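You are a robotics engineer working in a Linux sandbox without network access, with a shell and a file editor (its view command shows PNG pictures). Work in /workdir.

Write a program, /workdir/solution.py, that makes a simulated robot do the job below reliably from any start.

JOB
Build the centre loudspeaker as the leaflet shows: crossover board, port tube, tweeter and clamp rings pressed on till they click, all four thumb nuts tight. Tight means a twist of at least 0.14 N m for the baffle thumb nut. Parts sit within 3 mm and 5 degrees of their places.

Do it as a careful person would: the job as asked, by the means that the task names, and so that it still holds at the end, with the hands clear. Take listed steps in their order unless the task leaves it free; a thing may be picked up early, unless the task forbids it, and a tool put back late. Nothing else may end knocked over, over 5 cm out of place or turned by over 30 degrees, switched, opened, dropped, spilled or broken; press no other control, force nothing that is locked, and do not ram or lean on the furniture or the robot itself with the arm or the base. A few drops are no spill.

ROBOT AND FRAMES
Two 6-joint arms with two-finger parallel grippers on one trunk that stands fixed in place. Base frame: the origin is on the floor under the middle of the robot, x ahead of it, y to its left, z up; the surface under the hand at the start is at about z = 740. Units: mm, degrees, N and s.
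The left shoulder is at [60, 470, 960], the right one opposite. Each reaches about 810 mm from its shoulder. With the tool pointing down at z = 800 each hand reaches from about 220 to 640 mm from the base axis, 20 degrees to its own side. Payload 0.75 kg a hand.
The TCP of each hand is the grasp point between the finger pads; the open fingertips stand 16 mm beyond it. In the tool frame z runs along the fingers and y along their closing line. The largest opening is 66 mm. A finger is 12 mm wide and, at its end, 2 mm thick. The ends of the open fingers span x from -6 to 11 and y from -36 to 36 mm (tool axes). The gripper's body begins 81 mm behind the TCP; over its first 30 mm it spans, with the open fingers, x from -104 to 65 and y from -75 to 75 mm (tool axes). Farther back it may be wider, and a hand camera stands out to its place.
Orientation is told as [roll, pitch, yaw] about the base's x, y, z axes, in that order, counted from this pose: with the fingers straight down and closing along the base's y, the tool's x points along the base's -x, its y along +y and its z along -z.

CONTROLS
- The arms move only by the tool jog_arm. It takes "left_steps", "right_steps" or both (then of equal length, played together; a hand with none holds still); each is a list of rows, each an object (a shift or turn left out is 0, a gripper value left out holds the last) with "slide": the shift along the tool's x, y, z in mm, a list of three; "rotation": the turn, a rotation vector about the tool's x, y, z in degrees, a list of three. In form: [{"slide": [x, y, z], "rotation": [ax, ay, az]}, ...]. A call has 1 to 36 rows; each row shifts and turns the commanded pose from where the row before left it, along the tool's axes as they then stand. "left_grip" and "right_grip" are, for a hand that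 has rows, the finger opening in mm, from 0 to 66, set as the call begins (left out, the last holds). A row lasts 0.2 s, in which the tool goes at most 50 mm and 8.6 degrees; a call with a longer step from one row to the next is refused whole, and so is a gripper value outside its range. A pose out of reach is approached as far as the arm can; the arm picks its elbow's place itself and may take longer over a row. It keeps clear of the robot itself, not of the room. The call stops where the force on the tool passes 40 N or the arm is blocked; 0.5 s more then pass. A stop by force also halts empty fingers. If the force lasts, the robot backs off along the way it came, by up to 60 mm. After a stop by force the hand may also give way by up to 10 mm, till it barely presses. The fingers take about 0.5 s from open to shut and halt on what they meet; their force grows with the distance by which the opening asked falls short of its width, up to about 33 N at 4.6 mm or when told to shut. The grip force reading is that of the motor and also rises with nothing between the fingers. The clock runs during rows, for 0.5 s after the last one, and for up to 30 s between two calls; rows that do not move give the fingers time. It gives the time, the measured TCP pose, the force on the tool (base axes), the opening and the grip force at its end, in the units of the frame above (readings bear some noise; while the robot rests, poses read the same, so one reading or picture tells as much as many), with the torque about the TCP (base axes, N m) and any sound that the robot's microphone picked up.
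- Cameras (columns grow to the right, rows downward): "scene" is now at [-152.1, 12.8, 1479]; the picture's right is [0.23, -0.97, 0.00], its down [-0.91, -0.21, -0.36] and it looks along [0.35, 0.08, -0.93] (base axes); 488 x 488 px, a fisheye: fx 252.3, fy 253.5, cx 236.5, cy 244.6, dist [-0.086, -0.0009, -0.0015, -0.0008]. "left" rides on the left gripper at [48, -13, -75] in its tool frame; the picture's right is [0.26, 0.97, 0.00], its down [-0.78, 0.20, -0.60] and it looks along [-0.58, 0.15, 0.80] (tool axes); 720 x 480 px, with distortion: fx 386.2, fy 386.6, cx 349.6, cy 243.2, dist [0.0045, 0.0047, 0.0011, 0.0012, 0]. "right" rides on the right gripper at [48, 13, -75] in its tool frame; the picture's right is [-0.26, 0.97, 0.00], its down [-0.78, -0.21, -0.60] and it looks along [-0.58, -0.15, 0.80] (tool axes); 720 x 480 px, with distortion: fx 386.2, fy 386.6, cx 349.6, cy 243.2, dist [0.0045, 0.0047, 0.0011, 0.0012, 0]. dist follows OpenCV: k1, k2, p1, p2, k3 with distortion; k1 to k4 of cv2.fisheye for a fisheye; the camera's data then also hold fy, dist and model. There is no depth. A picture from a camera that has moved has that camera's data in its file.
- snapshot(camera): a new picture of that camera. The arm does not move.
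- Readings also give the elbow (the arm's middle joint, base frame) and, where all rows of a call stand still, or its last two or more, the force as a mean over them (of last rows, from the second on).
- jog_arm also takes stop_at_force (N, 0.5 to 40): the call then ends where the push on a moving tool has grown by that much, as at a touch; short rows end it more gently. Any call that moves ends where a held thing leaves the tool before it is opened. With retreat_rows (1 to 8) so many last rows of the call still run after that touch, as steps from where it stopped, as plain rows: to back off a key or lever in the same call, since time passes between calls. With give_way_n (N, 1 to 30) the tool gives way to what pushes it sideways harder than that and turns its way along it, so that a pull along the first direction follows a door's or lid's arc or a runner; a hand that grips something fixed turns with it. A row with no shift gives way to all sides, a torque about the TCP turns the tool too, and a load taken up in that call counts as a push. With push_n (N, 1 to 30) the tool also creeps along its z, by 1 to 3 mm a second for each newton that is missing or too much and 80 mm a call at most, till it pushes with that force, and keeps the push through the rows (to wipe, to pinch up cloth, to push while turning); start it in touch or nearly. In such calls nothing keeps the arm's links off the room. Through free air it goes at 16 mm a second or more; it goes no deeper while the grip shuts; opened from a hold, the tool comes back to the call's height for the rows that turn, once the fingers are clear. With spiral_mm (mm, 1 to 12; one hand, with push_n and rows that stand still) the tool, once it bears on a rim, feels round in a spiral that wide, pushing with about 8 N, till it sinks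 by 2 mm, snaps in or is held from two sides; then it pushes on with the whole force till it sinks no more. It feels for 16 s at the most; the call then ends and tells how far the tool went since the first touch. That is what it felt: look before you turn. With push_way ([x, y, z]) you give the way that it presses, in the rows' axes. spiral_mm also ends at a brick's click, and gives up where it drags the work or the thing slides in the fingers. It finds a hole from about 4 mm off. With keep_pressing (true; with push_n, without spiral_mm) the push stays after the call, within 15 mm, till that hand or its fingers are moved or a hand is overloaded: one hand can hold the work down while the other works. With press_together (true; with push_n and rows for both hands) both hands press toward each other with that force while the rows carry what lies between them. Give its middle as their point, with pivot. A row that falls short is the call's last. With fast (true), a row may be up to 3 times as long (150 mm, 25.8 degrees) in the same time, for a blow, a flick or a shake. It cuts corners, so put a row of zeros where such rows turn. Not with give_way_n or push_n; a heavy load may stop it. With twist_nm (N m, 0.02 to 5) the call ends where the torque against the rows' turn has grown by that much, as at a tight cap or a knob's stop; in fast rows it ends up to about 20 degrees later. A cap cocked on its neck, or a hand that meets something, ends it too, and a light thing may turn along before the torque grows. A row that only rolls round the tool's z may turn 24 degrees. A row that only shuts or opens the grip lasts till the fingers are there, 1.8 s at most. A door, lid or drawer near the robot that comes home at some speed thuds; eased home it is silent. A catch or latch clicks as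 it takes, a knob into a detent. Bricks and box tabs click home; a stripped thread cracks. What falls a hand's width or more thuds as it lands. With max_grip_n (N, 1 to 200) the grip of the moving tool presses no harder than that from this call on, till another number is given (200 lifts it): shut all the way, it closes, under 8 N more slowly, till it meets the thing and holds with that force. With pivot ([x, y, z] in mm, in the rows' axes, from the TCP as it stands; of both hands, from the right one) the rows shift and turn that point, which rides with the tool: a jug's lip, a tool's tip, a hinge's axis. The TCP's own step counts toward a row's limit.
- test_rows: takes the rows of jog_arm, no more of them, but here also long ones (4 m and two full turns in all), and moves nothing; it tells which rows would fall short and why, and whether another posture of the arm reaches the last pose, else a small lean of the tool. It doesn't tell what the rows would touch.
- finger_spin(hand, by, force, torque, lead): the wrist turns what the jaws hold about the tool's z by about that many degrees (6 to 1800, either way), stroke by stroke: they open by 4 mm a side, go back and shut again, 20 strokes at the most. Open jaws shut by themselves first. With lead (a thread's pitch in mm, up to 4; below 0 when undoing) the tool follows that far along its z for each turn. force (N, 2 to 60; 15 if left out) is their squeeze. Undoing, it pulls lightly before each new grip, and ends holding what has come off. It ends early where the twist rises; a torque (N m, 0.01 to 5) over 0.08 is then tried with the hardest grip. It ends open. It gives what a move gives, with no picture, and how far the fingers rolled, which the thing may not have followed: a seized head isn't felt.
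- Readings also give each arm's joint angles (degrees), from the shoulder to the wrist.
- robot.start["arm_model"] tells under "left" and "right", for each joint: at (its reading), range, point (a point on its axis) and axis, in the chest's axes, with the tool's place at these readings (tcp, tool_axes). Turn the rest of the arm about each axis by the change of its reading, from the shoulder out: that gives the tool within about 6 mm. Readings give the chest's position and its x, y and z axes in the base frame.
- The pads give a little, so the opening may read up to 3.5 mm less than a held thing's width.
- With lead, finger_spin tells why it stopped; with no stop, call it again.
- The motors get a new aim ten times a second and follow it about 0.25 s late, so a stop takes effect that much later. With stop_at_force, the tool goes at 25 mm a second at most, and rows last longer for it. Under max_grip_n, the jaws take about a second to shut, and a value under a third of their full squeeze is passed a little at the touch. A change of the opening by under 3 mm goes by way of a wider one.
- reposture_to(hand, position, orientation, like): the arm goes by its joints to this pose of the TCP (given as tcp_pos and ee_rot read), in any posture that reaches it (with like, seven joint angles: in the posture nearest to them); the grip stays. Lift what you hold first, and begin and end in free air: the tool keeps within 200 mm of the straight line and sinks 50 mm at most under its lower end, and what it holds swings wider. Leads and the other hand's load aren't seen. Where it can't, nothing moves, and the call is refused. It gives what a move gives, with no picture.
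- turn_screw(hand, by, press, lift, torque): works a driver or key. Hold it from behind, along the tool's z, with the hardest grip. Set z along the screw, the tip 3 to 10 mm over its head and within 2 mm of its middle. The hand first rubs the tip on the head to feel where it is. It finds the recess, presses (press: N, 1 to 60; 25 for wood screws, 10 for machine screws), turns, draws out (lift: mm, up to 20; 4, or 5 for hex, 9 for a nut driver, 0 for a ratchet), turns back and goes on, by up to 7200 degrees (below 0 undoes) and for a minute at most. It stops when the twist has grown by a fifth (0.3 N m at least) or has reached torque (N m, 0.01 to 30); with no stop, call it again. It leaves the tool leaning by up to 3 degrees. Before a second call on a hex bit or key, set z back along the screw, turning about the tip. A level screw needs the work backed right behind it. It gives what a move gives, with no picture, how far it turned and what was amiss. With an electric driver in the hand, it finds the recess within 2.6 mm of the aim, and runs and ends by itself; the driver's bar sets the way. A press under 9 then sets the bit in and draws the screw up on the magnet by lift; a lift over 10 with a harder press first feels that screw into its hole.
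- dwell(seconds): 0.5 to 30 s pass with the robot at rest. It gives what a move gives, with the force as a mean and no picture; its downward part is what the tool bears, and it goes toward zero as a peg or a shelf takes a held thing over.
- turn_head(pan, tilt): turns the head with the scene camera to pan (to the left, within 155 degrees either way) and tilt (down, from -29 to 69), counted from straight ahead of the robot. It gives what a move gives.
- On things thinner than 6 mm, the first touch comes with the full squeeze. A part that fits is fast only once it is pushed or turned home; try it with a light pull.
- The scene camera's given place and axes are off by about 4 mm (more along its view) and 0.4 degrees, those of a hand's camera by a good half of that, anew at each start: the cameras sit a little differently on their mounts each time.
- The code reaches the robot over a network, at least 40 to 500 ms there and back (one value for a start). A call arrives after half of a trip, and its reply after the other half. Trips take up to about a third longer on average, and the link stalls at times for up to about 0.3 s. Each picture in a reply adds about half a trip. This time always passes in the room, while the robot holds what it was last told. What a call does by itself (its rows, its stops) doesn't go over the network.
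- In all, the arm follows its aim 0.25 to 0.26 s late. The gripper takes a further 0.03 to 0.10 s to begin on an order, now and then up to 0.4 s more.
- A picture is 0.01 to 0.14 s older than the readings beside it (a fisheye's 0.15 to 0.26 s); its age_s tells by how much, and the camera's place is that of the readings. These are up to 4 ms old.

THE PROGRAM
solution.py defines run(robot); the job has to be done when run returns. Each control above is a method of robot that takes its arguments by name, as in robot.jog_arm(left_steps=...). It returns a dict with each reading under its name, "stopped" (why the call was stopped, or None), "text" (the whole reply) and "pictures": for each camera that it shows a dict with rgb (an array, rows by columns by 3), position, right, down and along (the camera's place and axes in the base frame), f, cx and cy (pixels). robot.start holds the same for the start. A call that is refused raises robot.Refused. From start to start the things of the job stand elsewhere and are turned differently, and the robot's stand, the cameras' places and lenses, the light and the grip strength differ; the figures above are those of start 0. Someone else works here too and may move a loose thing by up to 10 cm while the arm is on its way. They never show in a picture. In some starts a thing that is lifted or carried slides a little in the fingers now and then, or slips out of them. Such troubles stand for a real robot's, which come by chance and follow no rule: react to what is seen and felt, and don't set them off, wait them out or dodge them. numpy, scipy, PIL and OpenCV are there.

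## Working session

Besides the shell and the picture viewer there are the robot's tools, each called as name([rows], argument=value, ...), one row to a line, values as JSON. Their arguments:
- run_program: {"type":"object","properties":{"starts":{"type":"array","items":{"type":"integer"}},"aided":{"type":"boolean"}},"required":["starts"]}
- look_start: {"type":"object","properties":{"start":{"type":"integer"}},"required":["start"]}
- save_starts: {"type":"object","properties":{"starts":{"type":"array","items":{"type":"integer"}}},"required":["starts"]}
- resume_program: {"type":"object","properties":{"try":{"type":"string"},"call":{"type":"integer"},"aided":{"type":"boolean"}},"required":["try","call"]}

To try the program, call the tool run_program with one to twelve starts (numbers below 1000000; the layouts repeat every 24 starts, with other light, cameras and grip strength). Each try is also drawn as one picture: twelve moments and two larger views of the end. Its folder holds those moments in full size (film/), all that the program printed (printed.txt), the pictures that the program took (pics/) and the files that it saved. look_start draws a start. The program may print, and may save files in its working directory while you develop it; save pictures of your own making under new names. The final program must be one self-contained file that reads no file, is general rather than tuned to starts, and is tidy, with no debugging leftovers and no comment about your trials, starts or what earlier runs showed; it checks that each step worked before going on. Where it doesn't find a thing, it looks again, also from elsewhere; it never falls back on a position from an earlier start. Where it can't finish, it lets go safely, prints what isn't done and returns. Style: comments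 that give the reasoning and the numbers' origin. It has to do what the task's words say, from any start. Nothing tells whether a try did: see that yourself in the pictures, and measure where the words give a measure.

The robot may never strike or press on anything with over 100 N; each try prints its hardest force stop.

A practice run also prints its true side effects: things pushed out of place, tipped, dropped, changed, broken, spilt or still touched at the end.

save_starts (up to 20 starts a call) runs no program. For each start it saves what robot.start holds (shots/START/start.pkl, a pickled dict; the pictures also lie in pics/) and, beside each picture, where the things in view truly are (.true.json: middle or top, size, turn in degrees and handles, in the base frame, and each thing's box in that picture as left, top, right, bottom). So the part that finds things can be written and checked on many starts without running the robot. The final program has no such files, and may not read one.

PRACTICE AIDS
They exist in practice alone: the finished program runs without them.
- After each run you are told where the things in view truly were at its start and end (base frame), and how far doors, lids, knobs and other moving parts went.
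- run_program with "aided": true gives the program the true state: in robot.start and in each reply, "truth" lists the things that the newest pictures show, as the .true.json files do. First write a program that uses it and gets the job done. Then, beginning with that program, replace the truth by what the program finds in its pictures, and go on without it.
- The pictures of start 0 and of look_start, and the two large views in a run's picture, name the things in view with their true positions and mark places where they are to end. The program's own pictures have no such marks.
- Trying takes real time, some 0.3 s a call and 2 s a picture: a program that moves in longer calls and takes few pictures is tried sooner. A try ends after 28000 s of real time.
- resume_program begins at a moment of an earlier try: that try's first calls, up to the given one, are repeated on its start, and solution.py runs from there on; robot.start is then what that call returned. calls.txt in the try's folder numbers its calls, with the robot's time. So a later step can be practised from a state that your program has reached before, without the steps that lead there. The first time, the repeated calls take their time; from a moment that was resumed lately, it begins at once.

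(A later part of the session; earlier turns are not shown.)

```bash
cd /workdir; ls; wc -l src/*; cat build.py; cat ed.py; cat sum.sh lg.sh last.sh; cat expF.py
```

```text
bak
base0.py
build.py
dev.py
ed.py
exp1.py
exp2.py
exp3.py
exp4.py
exp5.py
exp6.py
exp7.py
exp8.py
expF.py
harness.py
kinsim.py
last.sh
lg.sh
montage.py
pics
replay.py
runs
shots
show.py
showlog.py
solution.py
src
start0
sum.sh
t1.py
t10.py
t11.py
t12.py
t13.py
t14.py
t15.py
t16.py
t16b.py
t17.py
t18.py
t19.py
t2.py
t20.py
t21.py
t22.py
t23.py
t23b.py
t24.py
t25.py
t26.py
t27.py
t28.py
t29.py
t3.py
t30.py
t31.py
t32.py
t33.py
t34.py
t35.py
t36.py
t37.py
t38.py
t39.py
t4.py
t40.py
t5.py
t6.py
t7.py
t8.py
t9.py
tmp
   137 src/a_geometry.py
   164 src/b_shapes.py
    74 src/c_kinematics.py
   298 src/d_view.py
    63 src/e_gripper.py
   232 src/f_parts.py
    86 src/g_calibration.py
   185 src/h_world.py
   310 src/i_arm.py
    81 src/j_grasps.py
   254 src/k_bench.py
   270 src/l_handling.py
   187 src/m_cabinet.py
   287 src/n_job.py
    39 src/o_steps.py
    13 src/z_run.py
  2680 total
"""build.py EXP [RUN CHECKPOINT] -> solution.py ; build.py final"""
import glob,sys,pickle,base64,zlib
src=''.join(open(f).read() for f in sorted(glob.glob('/workdir/src/[a-y]_*.py')))
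if sys.argv[1]=='final': src=''.join(l for l in (src+open('/workdir/src/z_run.py').read()).splitlines(True) if '#DBG' not in l)
else:
    state=''
    if len(sys.argv)>2:
        L=pickle.load(open(f'/workdir/runs/{sys.argv[2]}/log.pkl','rb'));off=int(open(f'/workdir/runs/{sys.argv[2]}/calls.txt').readlines()[-1].split()[0])-len(L['log'])+1
        c=[c for c in L['check'] if sys.argv[3] in (c[0],str(c[1]))][0]
        state=base64.b64encode(zlib.compress(c[2])).decode();print('call',c[1]+off)
    src+=open('/workdir/harness.py').read()+open(sys.argv[1]).read()+'\nSTATE=%r\n'%state
compile(src,'solution.py','exec');open('/workdir/solution.py','w').write(src)
def sub(f,a,b):
    import glob
    f=glob.glob('/workdir/src/'+f+'_*.py')[0] if len(f)==1 else f
    s=open(f).read();assert s.count(a)==1,(f,s.count(a),a);open(f,'w').write(s.replace(a,b))
def cut(f,a,z,b):
    """replace from a up to (not including) z; z None: to the end"""
    import glob
    f=glob.glob('/workdir/src/'+f+'_*.py')[0] if len(f)==1 else f
    s=open(f).read();assert s.count(a)==1,(f,s.count(a),a);i=s.index(a);j=len(s) if z is None else s.index(z,i+1);open(f,'w').write(s[:i]+b+s[j:])
for d in /workdir/runs/$1_*; do echo "## $d"; grep -E "^Trying|^  at|^DONE|^END|Error|Stuck|Trouble|REFUSED|heard=[a-z]*(pop|thud|crack)|force on the tool|blocked" $d/out.txt | cut -c1-150 | tr '\n' '|' | sed 's/Trying again: //g; s/|  at/ @/g' | cut -c1-${2:-1200}; echo; grep STEP $d/out.txt | tail -1; done
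# lg.sh RUN FROM TO [filter-out]
sed -n "/$2/,/$3/p" /workdir/runs/$1/out.txt | grep -vE "${4:-^$}" | sed 's/  */ /g; s/\[ /[/g; s/ \]/]/g; s/np.float64//g; s/-0\. /0 /g; s/0\. /0 /g; s/jog_arm stopped=//' | cut -c1-170
d=$(ls -d /workdir/runs/* | tail -1); echo $d; cat $d/out.txt | sed 's/  */ /g; s/\[ /[/g; s/np.float64//g' | cut -c1-${1:-200}
def body(robot):
    job=restore()
    if not job: job=Job(robot);prepare(job)
    elif not job.world.fitted() and job.strain(place_of(job.cabinet.pose)[None])[0]>20: persist(job,job.draw_near)
    build(job);print('DONE');job.use(None)
```

```bash
cd /workdir; cat src/n_job.py
```

```text
# ----------------------------------------------------------------------------
# Fitting the parts.
# ----------------------------------------------------------------------------

# Where to try for a hole, in turn. The parts have about 1 mm of play.
PROBES = [(0, 0, 0)] * 2 + around(1.2, 0, 90) + around(2.2, 0)
THREAD = 6.0  # how far above its seat a nut meets the thread, whose pitch is 1 mm


def drop(kind):
    """How far a part goes into the baffle by itself, the fingertips staying over it."""
    tips = kind.seats[0][2, 3] + kind.grip[2]
    return FRONT + 3 - tips if kind in (TWEETER, TUBE, WOOFER) else 0.0


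class Fitting(Workplace):
    def leaves(self, part, seat):
        """The grasps that can bring a part to a seat."""
        # The fingers thicken upward, so next to a wall a pad must go in aslant.
        # Its low edge then comes down 3.5 mm short of the rib on that side.
        slants = (10, -10, 13, -13, 16, -16, 19, -19) if part.kind is PAD else (0,)
        spared = drop(part.kind)
        for slant in slants:
            pose = self.cabinet.pose @ seat @ motion(
                np.r_[-2 * np.sign(slant), 0, abs(slant) / 3 + spared, 0, slant, 0], 3.3 * EZ)
            found = grasps(self.arms, part, pose, ROOM_TO_LEAVE, LEANS[:7])
            if found:
                break
        return {key: grasp._replace(tool=shift(z=-spared) @ grasp.tool)
                for key, grasp in found.items()}

    def choose(self, kind, seat):
        """A part for a seat, and the grasps to take it and to leave it there.

        Parts that no one hand can both take and leave are first moved.
        """
        for _ in range(8):
            parts = self.world.loose(kind)
            if not parts:
                self.find_parts()
                parts = self.world.loose(kind)
            if not parts:
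                raise Stuck(f"a {kind.name} is nowhere to be seen")
            parts = [part for part in parts if self.cabinet.outside(part.middle) < 0] or parts
            leaves = self.leaves(parts[0], seat)
            if not leaves:
                raise Stuck(f"no hand reaches the place of the {kind.name}")

            def pair(part, pose):
                return best_pair(grasps(self.arms, part, pose, ROOM_TO_TAKE, LEANS[:7]), leaves)

            def within_reach(part, pose):
                return grasps({leave.arm for leave in leaves.values()}, part, pose, ROOM_TO_TAKE)

            pairs = [(part, pair(part, part.pose)) for part in parts if part.upright]
            pairs = [(part, *both) for part, both in pairs if both]
            if pairs:
                return min(pairs, key=lambda found: found[1].cost + found[2].cost)
            wish = near(min(leaves.values(), key=lambda grasp: grasp.cost).arm.side)
            parts.sort(key=lambda part: tilt_of(part.pose) + wish(part.middle[None])[0])
            remedies = (lambda part: self.move_aside(part, wish, functools.partial(pair, part)),
                        lambda part: not within_reach(part, part.pose) and self.move_aside(
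                            part, wish, functools.partial(within_reach, part)),
                        self.unblock, lambda part: self.move_aside(part, wish), self.rake)
            if not any(remedy(part) for remedy in remedies for part in parts):
                break
        raise Stuck(f"no hand gets the {kind.name} to its place")

    def over(self, arm, seat, height=0.0):
        """The tool's pose that holds its load at a height over a seat."""
        return shift(z=height) @ self.cabinet.pose @ seat @ inv(arm.hold)

    def offset(self, arm, seat):
        """The step from a seat to the load, in the cabinet's axes."""
        return difference(inv(self.cabinet.pose) @ arm.pose() @ arm.hold, seat)

    def stage(self, arm, seat):
        """Bring the load over the cabinet, and measure how it is held."""
        part = arm.load
        height = max(part.kind.entry + 22, STUD_TOP + 15 - seat[2, 3])
        # A little toward the camera, the dark hole is not behind the part's end.
        arm.travel(arm.raised(self.over(arm, seat, height) @ shift(15 * (part.kind is TUBE)), 0))
        self.find_cabinet(self.check_hold(arm, fresh=True))
        tool = self.over(arm, seat, 7)
        if (not arm.reaches(tool, REACH + 10)
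                or self.world.clearance(arm.points(tool, arm.gap), (part,)) < -2):
            raise Trouble(f"the {part.name} has turned too far in the fingers")

    def line_up(self, arm, seat):
        """Bring the load to just over the rim of its seat, looking at both."""
        entry = arm.load.kind.entry
        arm.glide(self.over(arm, seat, entry + 9), 5)
        self.find_cabinet(self.check_hold(arm))
        for height in (6, 4, 3, 2.5, 2.5):
            arm.glide(self.over(arm, seat, entry + height))
            if height < 5 and norm(self.offset(arm, seat)[:2]) < 0.7:
                break
        print('  over', height, self.offset(arm, seat).round(1))  #DBG

    def lower(self, arm, seat, height):
        """Let the load down toward a height over its seat; how much higher it stays."""
        arm.glide(self.over(arm, seat, height), 3, push=0, rest=1)
        print('  lower', round(height, 1), self.offset(arm, seat).round(1), arm.force.round(), N())  #DBG
        return self.offset(arm, seat)[2] - height

    def descend(self, arm, seat):
        """Let the load down through the rim; False if it catches on the way."""
        kind = arm.load.kind
        if kind is BOARD:
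            return self.lower(arm, seat, -2) < 4.7 and self.press(arm, 12)
        if kind is NUT:
            return self.lower(arm, seat, THREAD - 2) < 4.5
        rest = drop(kind)
        heights = list(span(kind.entry - 7, rest + 7, 18)) * (kind.entry > rest + 14)
        if any(self.lower(arm, seat, height) > 3.5 for height in heights):
            return False
        if self.lower(arm, seat, rest - 1.5) > 4.5:
            return False
        if kind is PAD:
            self.lower(arm, shift(3.5 * np.sign(seat[0, 2])) @ seat, -1)
        return True

    def press(self, arm, most):
        """Press straight down, ever harder, until it has clicked."""
        if not arm.clicked:
            for force in span(4, most, 4):
                reply = arm.follow([arm.joints], push=force, rest=2)
                print('  press', force, apply(inv(self.cabinet.pose) @ arm.pose(), TIP).round(1), arm.force.round(), arm.gap)  #DBG
                if arm.clicked or reply["stopped"]:
                    break
            arm.follow([arm.joints], push=0)
        return arm.clicked

    def press_home(self, arm, part):
        """Press on the top of a part that lies in its seat until it clicks."""
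        for turn in (0, 25, -50):
            tool = rz(turn * np.sign(arm.roll_left(-1) - arm.roll_left())) @ arm.pose()
            lowest = min(BLADE[:2, 0], key=lambda corner: tool[2, :3] @ corner)
            touch = TIP + (lowest - TIP) * min((180 - tilt_of(tool)) / 10, 1)
            tool = shift(*apply(part.pose, EZ * part.kind.top) - apply(tool, touch)) @ tool
            arm.glide(shift(z=20) @ tool, grip=2 * part.kind.crown - 2)
            arm.creep(tool, (9, 5, 3))
            arm.glide(shift(z=-3) @ tool, 2, push=0, rest=1)
            self.press(arm, 18)
            arm.glide(arm.backed(arm.pose(), 35), 6)
            if arm.clicked:
                return
        raise Trouble(f"the {part.name} does not click")

    def inspect(self, arm, part, seat):
        """See that a part that was let go lies in its seat, and note it as fitted."""
        kind = part.kind
        arm.grip(OPEN)
        view = arm.look()
        part.seat, part.pose = seat, self.cabinet.pose @ seat
        self.find_cabinet(view)
        part.seat = None
        for scale in (1, 3):
            fit = view.locate(kind.shape, part.pose,
                              scale * np.array(leeway(kind, seat, 1.0, 1.5, 1.0)),
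                              self.world.cover(part, *self.world.things * (kind is BAFFLE)))
            if fit.good(0.6, 15):
                break
        miss = difference(inv(self.cabinet.pose) @ fit.pose, seat)
        print('  seen %.2f' % fit.share, fit.count, miss.round(1), N())  #DBG
        if not fit.good(0.35, 12):
            raise Lost(part, "is not to be seen in its place")
        # The task allows 3 mm and 5 degrees; the rest is for this measure's error.
        if norm(miss[:3]) > 2.7 or norm(miss[3:]) > 3.5:
            part.pose = fit.pose
            raise Trouble(f"the {part.name} did not go all the way in")
        part.seat = seat

    def insert(self, kind, seat):
        """Take a part of a kind and put it into a seat; returns the part."""
        part, take, leave = self.choose(kind, seat)
        arm = self.use(take.arm)
        aim = inv(self.cabinet.pose) @ leave.tool @ inv(take.tool) @ part.pose
        if kind is BAFFLE:
            # Once it is in the hand, it hides the cabinet from that hand.
            arm.travel(arm.raised(leave.tool, 60), grip=OPEN)
            self.find_cabinet(arm.look())
        self.pick(part, take)
        arm.clicked = False
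        for n, aside in enumerate(PROBES):
            if n % 4 == 0:
                self.stage(arm, aim)
            self.line_up(arm, shift(*aside) @ aim)
            if self.descend(arm, shift(*aside) @ aim):
                break
            arm.glide(shift(z=kind.entry + 4 - self.offset(arm, aim)[2]) @ arm.pose(), 4)
        else:
            raise Trouble(f"the {kind.name} does not go in")
        self.let_go(arm, leave.gap, max(45, STUD_TOP + 5 - seat[2, 3] - kind.grip[2]))
        seat = seat @ rz(heading(aim[:, 1]) - 90)
        self.inspect(arm, part, shift(z=THREAD if kind is NUT else 0.7 * bool(kind.crown)) @ seat)
        if kind.crown and not arm.clicked:
            part.seat = None
            self.press_home(arm, part)
            self.inspect(arm, part, seat)
        part.seat = seat
        return part


# ----------------------------------------------------------------------------
# Running the nuts down and tightening them.
# ----------------------------------------------------------------------------

# The 0.14 N m asked for, 0.05 of the wrist's friction and 0.04 of noise.
TIGHT = 0.23


class Job(Fitting):
    def at_nut(self, arm, nut, height, along=0.0):
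        """The upright tool, rolled as it is, with its tips at a height round a nut.

        The nut is on the wrist's axis, or that far along the pads from it.
        """
        return (flat_pose(*apply(self.cabinet.pose @ nut.seat, EZ * height),
                          heading((arm.pose() @ DOWN)[:, 0]))
                @ DOWN @ shift(-along, 0, -TIP[2]))

    def find_nut(self, arm, nut, height):
        """Correct the cabinet's place by a nut on it; returns the nut's height."""
        view = arm.look()
        aside = 0.3 if self.find_cabinet(view) else 1.5
        seat = self.cabinet.pose @ nut.seat
        fit = view.locate(NUT.shape, shift(z=height) @ seat, leeway(NUT, seat, aside, 0.5))
        miss = difference(fit.pose, seat)
        print('  nut %.2f' % fit.share, fit.count, round(height, 1), miss[:3].round(1), N())  #DBG
        if not fit.good(0.45, 15):
            return height
        self.cabinet.pose = shift(*miss[:2]) @ self.cabinet.pose
        return miss[2]

    def spin(self, arm, nut, height):
        """Give a nut nearly a full turn; True if the fingers felt it stop."""
        arm.roll(-arm.roll_left(-1), 23, NUT.width + 12)
        self.find_nut(arm, nut, height)
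        for tips in (4.5, 3.5, 3.5):
            tool = self.at_nut(arm, nut, tips + height / 2)
            arm.glide(tool)
            if norm(arm.miss(tool)[:2]) < 0.7 and abs(arm.miss(tool)[2]) < 2:
                break
        # A squeeze of about 4 N turns a free nut, and lets it sink in the fingers.
        return bool(arm.roll(arm.roll_left(), 15, NUT.width - 1.7, twist_nm=0.07)["stopped"])

    def tighten(self, arm, nut):
        """Twist a nut with the full grip; False if it still turns freely."""
        arm.roll(min(arm.roll_left() - 220, 0), 23, NUT.width + 12)
        self.find_nut(arm, nut, 0)
        # Squeezed hard at the pads' edge, on the wrist's axis, it would pop out.
        arm.creep(self.at_nut(arm, nut, 3, TIP[0] - 0.8), (1.5, 0.5, 0))
        arm.grip(0)
        start, twists = arm.pose(), []
        for angle in range(7, 150, 7):
            if arm.gap < NUT.width - 3:
                break
            arm.glide(start @ motion(np.r_[0, 0, 0, EZ * angle], TIP - 0.8 * EX), 25,
                      touching=True)
            twists.append(arm.twist)
            # The twist comes and goes as the pads ride over the knurl.
            if sum(np.array(twists) > TIGHT) == 2 or (angle > 40 and max(twists) < 0.13):
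                break
        print('  twists', np.round(twists, 2), arm.gap, N())  #DBG
        arm.grip(NUT.width + 12)
        return sum(np.array(twists) > TIGHT) == 2

    def screw_down(self, nut):
        """Run a nut down its stud and make it tight."""
        place = apply(self.cabinet.pose @ nut.seat, EZ * 40)
        arm = self.use(self.arms[distances(place).argmin()])
        arm.travel(flat_pose(*place, heading(place - shoulder(arm.side)))
                   @ DOWN @ shift(z=-TIP[2]), grip=OPEN)
        self.find_nut(arm, nut, THREAD)
        arm.glide(self.at_nut(arm, nut, 24))
        for stroke in range(16):
            # A stroke is nine tenths of a turn.
            stopped = self.spin(arm, nut, max(THREAD - 0.9 * stroke, 0))
            if (stroke >= 6 or stopped and stroke >= 4) and self.tighten(arm, nut):
                arm.glide(arm.backed(arm.pose(), 40), 6)
                arm.grip(OPEN)
                if self.find_nut(arm, nut, 0) < 2:
                    return
        raise Trouble("a thumb nut does not get tight")
```

```bash
cd /workdir; cat src/a_geometry.py src/b_shapes.py src/c_kinematics.py
```

```text
import collections
import contextlib
import copy
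import functools
import itertools
import re

import cv2
import numpy as np
from scipy.spatial.transform import Rotation

# ----------------------------------------------------------------------------
# Geometry. Poses are 4 x 4 matrices; lengths are mm and angles degrees.
# ----------------------------------------------------------------------------

EX, EY, EZ = np.eye(3)


def rot(vector):
    """Pose that turns by a rotation vector."""
    pose = np.eye(4)
    pose[:3, :3] = cv2.Rodrigues(np.radians(np.asarray(vector, float)))[0]
    return pose


def rx(angle):
    return rot(EX * angle)


def ry(angle):
    return rot(EY * angle)


def rz(angle):
    return rot(EZ * angle)


def shift(x=0.0, y=0.0, z=0.0):
    pose = np.eye(4)
    pose[:3, 3] = x, y, z
    return pose


def inv(pose):
    out = np.eye(4)
    out[:3, :3] = pose[:3, :3].T
    out[:3, 3] = -out[:3, :3] @ pose[:3, 3]
    return out


def apply(pose, points):
    return np.asarray(points, float) @ pose[:3, :3].T + pose[:3, 3]


def norm(vectors):
    return np.linalg.norm(vectors, axis=-1)


def unit(vectors):
    vectors = np.asarray(vectors, float)
    return vectors / np.maximum(norm(vectors), 1e-9)[..., None]


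def wrap(angle, period=360.0):
    return (angle + period / 2) % period - period / 2


def heading(vector):
    return float(np.degrees(np.arctan2(vector[1], vector[0])))


def turn_of(pose):
    return Rotation.from_matrix(pose[:3, :3]).as_rotvec(degrees=True)


def tilt_of(pose):
    """Angle between the pose's z axis and the z axis of its parent frame."""
    return float(np.degrees(np.arccos(np.clip(pose[2, 2], -1, 1))))


def swing(start, end):
    """The smallest rotation vector that takes one direction into another."""
    axis = np.cross(unit(start), unit(end))
    angle = np.degrees(np.arctan2(norm(axis), unit(start) @ unit(end)))
    return unit(axis) * angle


def motion(step, about=(0, 0, 0)):
    """Pose of a six-vector: a shift, and a turn about a point."""
    pose = rot(step[3:6])
    about = np.asarray(about, float)
    pose[:3, 3] = about + step[:3] - pose[:3, :3] @ about
    return pose


def moved(pose, step):
    """The pose shifted, and turned about its own origin, in parent axes."""
    return motion(np.asarray(step, float), pose[:3, 3]) @ pose


def difference(goal, pose):
    """The six-vector for which moved(pose, step) is goal."""
    return np.r_[goal[:3, 3] - pose[:3, 3], turn_of(goal @ inv(pose))]


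def flat_pose(x, y, z, yaw=0.0):
    return shift(x, y, z) @ rz(yaw)


def levelled(pose, z=None):
    """The pose with its tilt taken out, and put at height z if given."""
    return flat_pose(*pose[:2, 3], pose[2, 3] if z is None else z,
                     heading(pose[:, 0]))


def lever(offset):
    """Maps a six-vector about one point to one about a point at offset."""
    out = np.eye(6)
    out[:3, 3:] = np.radians(np.cross(np.eye(3), offset).T)
    return out


def both_axes(pose):
    """The pose's rotation, for six-vectors."""
    return np.kron(np.eye(2), pose[:3, :3])


def grid(*axes):
    """All combinations of the given values, one to a row."""
    return np.array(list(itertools.product(*axes)), float)


def span(low, high, step):
    """Evenly spaced values from low to high, at most step apart."""
    return np.linspace(low, high, int(np.ceil(abs(high - low) / step)) + 1)


# ----------------------------------------------------------------------------
# Shapes: the edges by which a thing is known, and the solids that hide them.
# ----------------------------------------------------------------------------

# How the colour changes across an edge, going away from the face that it
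# bounds, as weights on red, green and blue. ANY takes a change of any kind.
ANY = (0.0, 0.0, 0.0)
DARK = (0.34, 0.33, 0.33)
LIGHT = (-0.34, -0.33, -0.33)
PALE = (0.0, -0.2, -0.8)
GREY = (0.9, 0.0, -0.8)
GREEN = (1.0, -0.2, 0.0)
YELLOW = (-0.5, -0.5, 0.0)
DULL = (1.0, 0.2, -0.2)


class Shape:
    """Edge samples and convex solids of a thing, in its own frame.

    A sample holds a point, its tangent, the outward direction, a colour, and
    whether it is a square corner that only shows as part of the silhouette.
    """

    def __init__(self, step=3.0):
        self.step = step
        self.samples = np.zeros((0, 13))
        self.boxes = []
        self.cones = []
        self.flanks = []

    @staticmethod
    def _rows(points, tangent, outward, colour, corner):
        parts = [np.broadcast_to(np.asarray(part, float), points.shape)
                 for part in (points, tangent, outward, colour)]
        return np.column_stack(parts + [np.full(len(points), float(corner))])

    def _line_rows(self, start, end, outward, colour, step=None, corner=False):
        start, way = np.array(start, float), np.subtract(end, start)
        count = max(1, int(norm(way) / (step or self.step) + 0.37))
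        along = (np.arange(count)[:, None] + 1) / (count + 1)
        return self._rows(start + along * way, unit(way), outward, colour, corner)

    def line(self, start, end, outward, colour=ANY, step=None, corner=False):
        self.samples = np.vstack([self.samples, self._line_rows(
            start, end, outward, colour, step, corner)])

    def circle(self, centre, radius, colour=ANY, step=None, facing=0):
        """A level circle round a disc of that colour.

        facing is 1 or -1 for the silhouette of a solid's top or bottom.
        """
        count = max(12, int(2 * np.pi * radius / (step or self.step)))
        angle = np.arange(count) * 2 * np.pi / count
        out = np.c_[np.cos(angle), np.sin(angle), np.zeros(count)]
        self.samples = np.vstack([self.samples, self._rows(
            centre + radius * out, np.cross(EZ, out), out + facing * EZ, colour,
            facing != 0)])

    def rectangle(self, xs, ys, z, colour=ANY, step=None):
        for x, y, sign in zip(sorted(xs), sorted(ys), (-1, 1)):
            self.line((x, ys[0], z), (x, ys[1], z), sign * EX, colour, step)
            self.line((xs[0], y, z), (xs[1], y, z), sign * EY, colour, step)

    def box(self, xs, ys, zs, colour=None, step=None):
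        """A solid box; with a colour, its silhouette is made of edges."""
        box = np.sort([xs, ys, zs], axis=1).T.astype(float)
        self.boxes.append(box)
        if colour is None:
            return
        middle, half = box.mean(0), (box[1] - box[0]) / 2
        for out in grid(*[(-1, 0, 1)] * 3):
            if np.count_nonzero(out) == 2:
                self.line(middle + half * (out - (out == 0)),
                          middle + half * (out + (out == 0)),
                          out, colour, step, corner=True)

    def cone(self, centre, zs, radii, colour=None):
        """An upright round solid; with a colour, its flanks are edges too."""
        cone = np.array(centre, float), zs, np.broadcast_to(radii, 2)
        self.cones.append(cone)
        if colour is not None:
            self.flanks.append((cone, colour))

    def drum(self, zs, radii, colour=ANY, centre=(0, 0)):
        """A round solid whose whole silhouette is made of edges."""
        self.cone(centre, zs, radii, colour)
        for z, radius, facing in zip(zs, np.broadcast_to(radii, 2), (-1, 1)):
            self.circle((*centre, z), radius, colour, facing=facing)

    def distance(self, points):
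        """How far each point is from the nearest solid; below 0 inside one."""
        nearest = np.full(len(points), np.inf)
        excesses = [np.maximum(low - points, points - high)
                    for low, high in self.boxes]
        for centre, zs, radii in self.cones:
            z = points[:, 2]
            excesses.append(np.c_[
                norm(points[:, :2] - centre) - np.interp(z, zs, radii),
                np.maximum(zs[0] - z, z - zs[1])])
        for excess in excesses:
            nearest = np.minimum(nearest, norm(np.maximum(excess, 0))
                                 + np.minimum(excess.max(1), 0))
        return nearest

    def bounds(self):
        """The lowest and the highest corner of a box round the solids."""
        corners = np.vstack(self.boxes + [
            [np.r_[centre - max(radii), zs[0]], np.r_[centre + max(radii), zs[1]]]
            for centre, zs, radii in self.cones])
        return corners.min(0), corners.max(0)

    def hides(self, points, eye, grow=-0.25):
        """Which points lie behind the solids, grown by a margin."""
        way = eye - points
        way[np.abs(way) < 1e-6] = 1e-6

        def behind(low, high):
            near, far = (low - grow - points) / way, (high + grow - points) / way
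            return (np.maximum(np.minimum(near, far).max(1), 0)
                    < np.minimum(np.maximum(near, far).min(1), 1))

        hidden = np.zeros(len(points), bool)
        if not (self.boxes or self.cones) or not behind(*self.bounds).any():
            return hidden
        for box in self.boxes:
            hidden |= behind(*box)
        level = (way[:, :2] ** 2).sum(1)
        for centre, zs, radii in self.cones:
            # A cone counts as three cylinders that lie inside it.
            cuts = np.linspace(0, 1, 2 if radii[0] == radii[1] else 4)
            offset = points[:, :2] - centre
            nearest = -(offset * way[:, :2]).sum(1) / level
            for part in zip(cuts, cuts[1:]):
                low, high = np.interp(part, (0, 1), zs)
                ends = np.sort(np.clip(
                    (np.array([[low - grow], [high + grow]]) - points[:, 2])
                    / way[:, 2], 0, 1), axis=0)
                closest = offset + np.clip(nearest, *ends)[:, None] * way[:, :2]
                radius = np.interp(part, (0, 1), radii).min() + grow
                hidden |= (ends[0] < ends[1]) & (norm(closest) < radius)
        return hidden

    def edges(self, eye):
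        """The edge samples that can be seen from a point."""
        point, tangent, outward = np.split(self.samples[:, :9], 3, axis=1)
        grazed = (np.abs((outward * (eye - point)).sum(1))
                  < np.abs((np.cross(tangent, outward) * (eye - point)).sum(1)))
        rows = [self.samples[grazed | (self.samples[:, 12] == 0)]]
        for (centre, zs, radii), colour in self.flanks:
            to_eye = eye[:2] - centre
            slope = (radii[1] - radii[0]) / (zs[1] - zs[0])
            cosine = (radii[0] + slope * (eye[2] - zs[0])) / norm(to_eye)
            if abs(cosine) < 0.98:
                for sign in (-1, 1):
                    out = rz(heading(to_eye)
                             + sign * np.degrees(np.arccos(cosine)))[:3, 0]
                    rows.append(self._line_rows(
                        *(np.r_[centre, z] + r * out for z, r in zip(zs, radii)),
                        out, colour, min(self.step, 2.0)))
        rows = np.vstack(rows)
        return rows[~self.hides(rows[:, :3], eye)]


# ----------------------------------------------------------------------------
# The arm's joints. The link lengths are those of robot.start["arm_model"].
# ----------------------------------------------------------------------------

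SIDES = {"left": 1, "right": -1}
UPPER_ARM = float(np.hypot(300.0, 59.5))
ELBOW_KINK = float(np.degrees(np.arctan2(59.5, 300.0)))
FOREARM = 300.0
HAND = 199.8
DOWN = np.diag([-1.0, 1.0, -1.0, 1.0])  # the tool at roll, pitch and yaw 0


def shoulder(side):
    return np.array([60.0, 470.0 * SIDES[side], 960.0])


def distances(points):
    """How far points are from each shoulder, seen from above."""
    return np.array([norm((points - shoulder(side))[..., :2]) for side in SIDES])


def joint_axes(side):
    roll = -SIDES[side] * EZ
    return np.array([roll, EY, EY, roll, EY, roll])


def links(side, joints, errors=None):
    """The frames of the six joints and the tool; errors displace the joints."""
    offsets = (shoulder(side), (0, 0, 0), (59.5, 0, 300.0), (0, 0, 0),
               (0, 0, FOREARM), (0, 0, 0))
    frames, frame = [], np.eye(4)
    for n, axis in enumerate(joint_axes(side)):
        frame = frame @ shift(*offsets[n])
        if errors is not None:
            frame = frame @ motion(errors[n])
        frames.append(frame)
        frame = frame @ rot(axis * joints[n])
    return frames + [frame @ shift(z=HAND)]


def forward(side, joints):
    return links(side, joints)[-1]


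def inverse(side, pose):
    """The joints for a tool pose, elbow up; stretched if it is out of reach."""
    wrist = pose[:3, 3] - HAND * pose[:3, 2] - shoulder(side)
    bend = np.arccos(np.clip((wrist @ wrist - UPPER_ARM ** 2 - FOREARM ** 2)
                             / (2 * UPPER_ARM * FOREARM), -1, 1))
    lean = np.arctan2(norm(wrist[:2]), wrist[2]) - np.arctan2(
        FOREARM * np.sin(bend), UPPER_ARM + FOREARM * np.cos(bend))
    bend, lean, sign = np.degrees(bend), np.degrees(lean), -SIDES[side]
    rest = inv(rz(heading(wrist)) @ ry(lean + bend)) @ pose
    return np.array([sign * heading(wrist), lean - ELBOW_KINK, bend + ELBOW_KINK,
                     sign * heading(rest[:, 2]), tilt_of(rest),
                     sign * heading((-rest[2, 0], rest[2, 1]))])


def jacobian(side, joints):
    """The tool's step, as moved() takes it, for a degree of each joint."""
    *frames, tool = links(side, joints)
    frames = np.array(frames)
    axes = np.einsum("nab,nb->na", frames[:, :3, :3], joint_axes(side))
    arms = tool[:3, 3] - frames[:, :3, 3]
    return np.vstack([np.radians(np.cross(axes, arms)).T, axes.T])


def read_pose(side, reply):
    pose = shift(*reply[side + "_tcp_pos"])
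    pose[:3, :3] = Rotation.from_euler("xyz", reply[side + "_ee_rot"],
                                       degrees=True).as_matrix()
    return pose @ DOWN
```

```bash
cd /workdir; cat src/d_view.py src/e_gripper.py
```

```text
# ----------------------------------------------------------------------------
# Pictures, and fitting a shape's edges to them.
# ----------------------------------------------------------------------------

# An edge is taken to be found to within a third of a pixel, but neighbouring
# samples share their errors; this larger spread keeps fits from being too sure.
EDGE_PX = 1.0
SLOPE_UNIT = 0.002  # contrasts are kept as bytes, in this unit
# Steps to try, in standard deviations; the first is no step at all.
SCATTER = np.vstack([np.zeros(6), np.random.default_rng(0).normal(0, 1.2, (1500, 6))])


class Fit:
    """A fitted pose, with what the picture says about it."""

    def __init__(self, pose, sureness=np.zeros((6, 6)), share=0.0, count=0):
        self.pose = pose
        self.sureness = sureness  # information on moved(pose, step)
        self.share = share  # of the edge samples in view, the part that matched
        self.count = count

    def good(self, share=0.5, count=30):
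        return self.share >= share and self.count >= count


class View:
    """One picture, with the pose that its camera is believed to have had."""

    def __init__(self, picture, camera=None):
        self.rgb = cv2.GaussianBlur(np.ascontiguousarray(picture["rgb"]), (0, 0), 0.7)
        self.size = np.array(self.rgb.shape[1::-1])
        self.focal = np.array([picture["f"], picture.get("fy", picture["f"])])
        self.centre = np.array([picture["cx"], picture["cy"]])
        self.lens = np.asarray(picture.get("dist", np.zeros(5)), float)
        self.fisheye = picture.get("model") == "fisheye"
        self.given = shift(*picture["position"])
        self.given[:3, :3] = Rotation.from_matrix(np.column_stack(
            [picture[axis] for axis in ("right", "down", "along")])).as_matrix()
        self.camera = self.given if camera is None else camera
        self.free = np.ones(self.rgb.shape[:2], bool)  # not behind the fingers
        self.wood = np.ones(3)  # the tints of the bench in this camera

    def pixels(self, local):
        """Pixels of points given in the camera's frame."""
        flat = local[..., :2] / np.maximum(local[..., 2:], 1.0)
        square = (flat ** 2).sum(-1, keepdims=True)
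        if self.fisheye:
            radius = np.sqrt(square) + 1e-9
            angle = np.arctan(radius)
            flat = flat / radius * angle * np.polyval(
                np.r_[self.lens[3::-1], 1.0], angle ** 2)
        else:
            skew = self.lens[3:1:-1]
            square = np.minimum(square, 9.0)
            flat = (flat * (1 + square * (self.lens[0] + self.lens[1] * square)
                            + 2 * np.clip(flat @ skew, -0.1, 0.1)[..., None])
                    + square * skew)
        return flat * self.focal + self.centre

    def project(self, points):
        return self.pixels(apply(inv(self.camera), points))

    def on_level(self, pixels, z):
        """Where the rays through pixels of a hand camera meet a level plane."""
        matrix = np.diag(np.r_[self.focal, 1.0])
        matrix[:2, 2] = self.centre
        flat = cv2.undistortPoints(np.reshape(pixels, (-1, 1, 2)).astype(float),
                                   matrix, self.lens)[:, 0]
        rays = np.c_[flat, np.ones(len(flat))] @ self.camera[:3, :3].T
        eye = self.camera[:3, 3]
        return eye + rays * (z - eye[2]) / np.minimum(rays[:, 2:], -1e-3)

    def sees(self, pixels, border=3):
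        """Which pixels are in the picture and clear of the fingers."""
        inside = ((pixels > border) & (pixels < self.size - 1 - border)).all(-1)
        index = np.clip(pixels + 0.5, 0, self.size - 1).astype(int)
        return inside & self.free[index[..., 1], index[..., 0]]

    def shows(self, points, cover=()):
        """Which points are in plain sight; cover holds (shape, pose) pairs."""
        seen = self.sees(self.project(points))
        for shape, pose in cover:
            if seen.any():
                seen[seen] = ~shape.hides(apply(inv(pose), points[seen]),
                                          apply(inv(pose), self.camera[:3, 3]), 1.5)
        return seen

    def detail(self, points, cover=()):
        """Pixels to a level millimetre at points; 0 where they are not seen."""
        ray = self.camera[:3, 3] - points
        return self.shows(points, cover) * self.focal[0] * ray[:, 2] / norm(ray) ** 2

    def painted(self, points, paint):
        """Which points show tints between the bounds of paint."""
        index = np.clip(self.project(points) + 0.5, 0, self.size - 1).astype(int)
        here = tints(self.rgb[index[..., 1], index[..., 0]]) / self.wood
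        return ((here >= paint[0]) & (here <= paint[1])).all(-1)

    def visible(self, shape, pose, cover=()):
        """The edge samples of a shape that are in plain sight."""
        rows = shape.edges(apply(inv(pose), self.camera[:3, 3]))
        return rows[self.shows(apply(pose, rows[:, :3]), cover)] if cover else rows

    def outline(self, rows, pose):
        """Pixels of edge samples, and their outward normals in the picture."""
        here = self.project(apply(pose, rows[:, :3]))
        along, out = (self.project(apply(pose, rows[:, :3] + 0.1 * way)) - here
                      for way in (rows[:, 3:6], rows[:, 6:9]))
        normal = unit(along[:, ::-1] * (1, -1))
        return here, normal * np.where((normal * out).sum(1) < 0, -1, 1)[:, None]

    @functools.lru_cache(maxsize=30)
    def slopes(self, blur):
        """The contrast of each colour along the rows and along the columns."""
        soft = cv2.GaussianBlur(self.rgb.astype(np.float32), (0, 0), blur)
        both = cv2.merge([cv2.Sobel(soft, -1, *way) for way in ((1, 0), (0, 1))])
        both *= blur / 8 / SLOPE_UNIT / (soft @ np.float32(DARK) + 25)[..., None]
        return np.clip(both.round(), -127, 127).astype(np.int8).reshape(-1, 6)

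    def rank(self, shape, pose, steps, about=None, blur=2.0, cover=(), most=250,
             full=0.08):
        """How well a shape's edges lie on the picture's, after each step.

        Up to most samples are tried; a contrast of full counts fully.
        """
        rows = self.visible(shape, pose, cover)
        rows = rows[::len(rows) // most + 1]
        if not len(rows):
            return np.zeros(len(steps))
        normal = self.outline(rows, pose)[1].astype(np.float32) * SLOPE_UNIT
        about = pose[:3, 3] if about is None else about
        arms = apply(pose, rows[:, :3]) - about
        scores = []
        for some in np.array_split(steps, len(steps) // 500 + 1):
            turns = Rotation.from_rotvec(some[:, 3:], degrees=True).as_matrix()
            pixels = self.project(arms @ turns.transpose(0, 2, 1)
                                  + about + some[:, None, :3])
            seen = self.sees(pixels)
            index = np.clip(pixels + 0.5, 0, self.size - 1).astype(int)
            slope = self.slopes(blur).take(index[..., 1] * self.size[0] + index[..., 0], 0)
            slope = slope[..., :3] * normal[:, :1] + slope[..., 3:] * normal[:, 1:]
            strength = np.clip(response(slope, rows[:, 9:12]) / full, -0.3, 1)
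            # A few samples that happen to lie on edges are no evidence.
            scores.append((strength * seen).sum(1)
                          / (seen.sum(1) + 0.15 * len(rows)))
        return np.concatenate(scores)

    def search(self, shape, pose, steps, about=None, blur=2.0, cover=()):
        """The pose after the step that ranks best, and its score."""
        about = pose[:3, 3] if about is None else about
        scores = self.rank(shape, pose, steps, about, blur, cover)
        return motion(steps[scores.argmax()], about) @ pose, scores.max()

    def scan(self, shape, z, xs, ys, yaws):
        """The best fit of a large, level thing anywhere in a region."""
        middle = np.mean(xs), np.mean(ys)
        steps = grid(span(*xs, 10) - middle[0], span(*ys, 10) - middle[1], *[[0]] * 4)
        pose, _ = max((self.search(shape, flat_pose(*middle, z, yaw), steps, blur=1.3)
                       for yaw in span(*yaws, 5)), key=lambda found: found[1])
        return self.locate(shape, pose, (6, 6, 0.1, 0.01, 0.01, 2))

    def locate(self, shape, pose, spread, cover=(), tries=3):
        """Fit a shape that may be too far off for its edges to be matched.

        Poses drawn from its spread are ranked on a blurred picture, then
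        ever closer round the best ones on a sharper picture.
        """
        doubt = covariance(spread)
        steps = SCATTER @ np.linalg.cholesky(doubt).T
        points = apply(pose, self.visible(shape, pose, cover)[:, :3])
        points = points[self.sees(self.project(points))]
        if len(points) < 8:
            return Fit(pose)
        astray = np.mean([norm(self.project(apply(motion(step, pose[:3, 3]), points))
                               - self.project(points)) for step in steps[:30]])
        blur = 4.0 if astray > 15 else 2.0
        scores = self.rank(shape, pose, steps[:int(100 + 8 * astray ** 2)],
                           blur=blur, cover=cover)
        fits = []
        for step in steps[np.argsort(-scores)[:tries]]:
            guess = moved(pose, step)
            for pixels, blur in ((6, 2.0), (2, 1.3)):
                if astray > 1.5 * pixels:
                    guess, _ = self.search(shape, guess, steps[:400] * pixels / astray,
                                           blur=blur, cover=cover)
            fits.append(self.fit(shape, guess, doubt, cover, pose, (5, 3, 3, 2, 2)))
        return max(fits, key=lambda fit: fit.share * fit.count ** 0.3)

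    def match(self, pixels, normal, colour, reach):
        """Offsets along the normals to the likeliest edges, and their worth."""
        steps = np.arange(-reach - 2, reach + 3)
        profile = 0
        for aside in (-1, 0, 1):
            where = (pixels + aside * normal[:, ::-1] * (1, -1))[:, None] \
                + steps[:, None] * normal[:, None]
            profile = profile + cv2.remap(
                self.rgb, where.astype(np.float32), None, cv2.INTER_LINEAR,
                borderMode=cv2.BORDER_REPLICATE) / 3
        slope = response((profile[:, 2:] - profile[:, :-2]) / 2, colour[:, None])
        before, here, after = slope[:, :-2], slope[:, 1:-1], slope[:, 2:]
        # The grain of the wood stays under a contrast of about 1 % a pixel.
        contrast = here / (profile[:, 2:-2].mean(2) + 25)
        offsets = steps[2:-2] + 0.5 * (before - after) / np.minimum(
            before - 2 * here + after, -1e-6)
        worth = np.clip((contrast - 0.008) / 0.03, 0, 1)
        worth *= (here >= before) & (here > after) & self.sees(
            pixels[:, None] + steps[2:-2, None] * normal[:, None])
        liking = (worth * np.clip(contrast, 0, 0.15) ** 0.5
                  / (1 + (1.5 * steps[2:-2] / reach) ** 2))
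        best = np.arange(len(pixels)), liking.argmax(1)
        return np.where(worth[best] > 0, offsets[best], 0), worth[best]

    def fit(self, shape, pose, spread, cover=(), prior=None,
            reaches=(8, 5, 3, 2, 2)):
        """Move a shape until its edges lie on those in the picture.

        spread tells how far the pose may be from prior: six standard
        deviations or a covariance, of a step as moved() takes it.
        """
        prior = pose if prior is None else prior
        pull = np.linalg.inv(covariance(spread))
        result = Fit(pose)
        for reach in reaches:
            rows = self.visible(shape, pose, cover)
            pixels, normal = self.outline(rows, pose)
            seen = self.sees(pixels)
            if seen.sum() < 8:
                return Fit(pose)
            rows, pixels, normal = rows[seen], pixels[seen], normal[seen]
            offsets, worth = self.match(pixels, normal, rows[:, 9:12], reach)
            points = apply(pose, rows[:, :3])
            by_shift = np.stack(
                [((self.project(points + 0.1 * axis) - pixels) * normal).sum(1)
                 for axis in np.eye(3)], 1) / 0.1
            slopes = np.c_[by_shift,
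                           np.radians(np.cross(points - pose[:3, 3], by_shift))]
            back, step = difference(prior, pose), np.zeros(6)
            for width in np.array([0.8, 0.5, 0.35, 0.3, 0.3]) * reach:
                left = offsets - slopes @ step
                weight = worth / (1 + (left / width) ** 2) ** 1.5 / EDGE_PX ** 2
                sureness = slopes.T @ (slopes * weight[:, None])
                step = np.linalg.solve(
                    sureness + pull, slopes.T @ (weight * offsets) + pull @ back)
            pose = moved(pose, step)
            hit = (worth > 0.15) & (np.abs(offsets - slopes @ step) < 1.2)
            result = Fit(pose, sureness, float(hit.mean()), int(hit.sum()))
        return result


def tints(colours):
    """Brightness, green over red and blue over red."""
    return np.concatenate([colours.mean(-1, keepdims=True),
                           colours[..., 1:] / (colours[..., :1] + 1.0)], -1)


def wood_in(views):
    """The tints of the bench: it is most of what is both bright and warm."""
    some = tints(np.vstack([view.rgb[::8, ::8][view.free[::8, ::8]] for view in views]))
    return np.median(some[(some[:, 2] < 0.78)
                          & (some[:, 0] > np.percentile(some[:, 0], 45))], axis=0)


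def fit_in_all(views, shape, pose, spread, cover=(), most=4):
    """One pose for a shape from the pictures that show it best."""
    def worth(view):
        rows = shape.edges(apply(inv(pose), view.camera[:3, 3]))
        detail = view.detail(apply(pose, rows[::3, :3]), cover)
        return detail.mean() * (detail > 0).mean()

    ranked = sorted(((worth(view), view) for view in views), key=lambda pair: -pair[0])
    fits = [view.locate(shape, pose, spread, cover, tries=1)
            for value, view in ranked[:most] if value > 0.45 * ranked[0][0]]
    fits = [fit for fit in fits if fit.count]
    if not fits:
        return Fit(pose)
    matrix, pull = np.linalg.inv(covariance(spread)) / 100, np.zeros(6)
    for fit in fits:
        # The cameras' own poses are good to a millimetre and a tenth of a degree.
        weight = fit.share ** 6 * np.linalg.inv(
            np.linalg.inv(fit.sureness + np.linalg.inv(covariance(spread)))
            + covariance((1, 1, 1, 0.1, 0.1, 0.1)))
        matrix, pull = matrix + weight, pull + weight @ difference(fit.pose, pose)
    count = sum(fit.count for fit in fits)
    return Fit(moved(pose, np.linalg.solve(matrix, pull)), matrix,
               count / (8 + sum(fit.count / fit.share for fit in fits)), count)


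def response(slope, colour):
    """Strength of colour slopes in the sense that their edges should have."""
    return np.where(colour.any(-1), (slope * colour).sum(-1),
                    np.sqrt((slope ** 2).mean(-1)))


def covariance(spread):
    spread = np.asarray(spread, float)
    return np.diag(spread ** 2) if spread.ndim == 1 else spread


# ----------------------------------------------------------------------------
# The gripper, in the tool's frame. A finger's y counts from its pad; the
# figures are triangulated from its outline in the hand cameras.
# ----------------------------------------------------------------------------

OPEN = 66.0
EMPTY = 3.0  # the 8 mm brace is the thinnest part, and the pads give by 3.5 mm
TIP = np.array([3.8, 0.0, 15.7])  # the middle of the fingers' 10 mm wide ends
# The four long edges of a finger's blade, each from its tip to its root:
# inside far from the camera, inside near it, outside near and outside far.
BLADE = np.array([[(-1.3, 0.0, 15.7), (-23.1, 6.0, -45.0)],
                  [(8.9, 0.0, 15.7), (19.5, 6.0, -45.0)],
                  [(8.6, 2.1, 15.7), (20.7, 28.7, -45.0)],
                  [(-1.3, 2.1, 15.7), (-23.1, 28.7, -45.0)]])
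KNUCKLE = np.array([(16.6 + 11.4 * np.cos(angle), y, 11.4 * np.sin(angle) - 50.9)
                    for angle in np.radians(range(-60, 150, 10)) for y in (6.5, 25.2)]
                   + [(x, y, -68.0) for x in (-20.0, 22.0) for y in (6.5, 25.2)])


def on_fingers(points, gap):
    """Points of one finger, placed on each of the two."""
    return [(points + EY * gap / 2) * (1, sign, 1) for sign in (-1, 1)]


def finger_shape(gap):
    """The edges that outline the open fingers, as a hand camera sees them."""
    shape = Shape(1.0)
    for sign, blade in zip((-1, 1), on_fingers(BLADE, gap)):
        for edge, outward in ((0, -sign * EY), (2, EX + sign * EY)):
            shape.line(blade[edge, 0], blade[edge].mean(0), outward, DARK)
        shape.line(blade[0, 0], blade[1, 0], -sign * EY, DARK, 0.4)
    return shape


def clear_of_fingers(view, mount, gap):
    """The pixels that the fingers leave free, less a margin for blur."""
    hidden = np.zeros(view.free.shape, np.uint8)
    for solid in on_fingers(BLADE.reshape(-1, 3), gap) + on_fingers(KNUCKLE, gap):
        corners = view.pixels(apply(inv(mount), solid)).round().astype(np.int32)
        cv2.fillConvexPoly(hidden, cv2.convexHull(corners), 1)
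    return cv2.dilate(hidden, np.ones((9, 9), np.uint8)) == 0


@functools.lru_cache(maxsize=None)
def gripper_points(side, gap, margin):
    """Points all over the gripper, grown by a margin except beyond its tips."""
    rings = BLADE[:, 0] + np.linspace(0, 1, 12)[:, None, None] ** 1.4 * (
        BLADE[:, 1] - BLADE[:, 0])
    finger = np.vstack([(rings + part * (np.roll(rings, 1, 1) - rings)).reshape(-1, 3)
                        for part in (0, 1 / 3, 2 / 3)] + [KNUCKLE[::5]])
    points = on_fingers(finger, gap)
    eye = -13 * SIDES[side]
    # The slide rail, the hand camera, the bracket opposite it, and the wrist.
    for xs, ys, zs, step in (((-25, 25), (-75, 75), (-110, -70), 13),
                             ((25, 66), (eye - 11, eye + 11), (-92, -66), 12),
                             ((-104, -30), (-25, 25), (-150, -92), 20),
                             ((-35, 35), (-40, 40), (-230, -110), 35)):
        box = grid(*(span(*ends, step) for ends in (xs, ys, zs)))
        points.append(box[((box == box[0]) | (box == box[-1])).any(1)])
    points = np.vstack(points)
    return points + margin * (unit(points * (1, 1, 0)) + EZ * (points[:, 2:] < -40))
```

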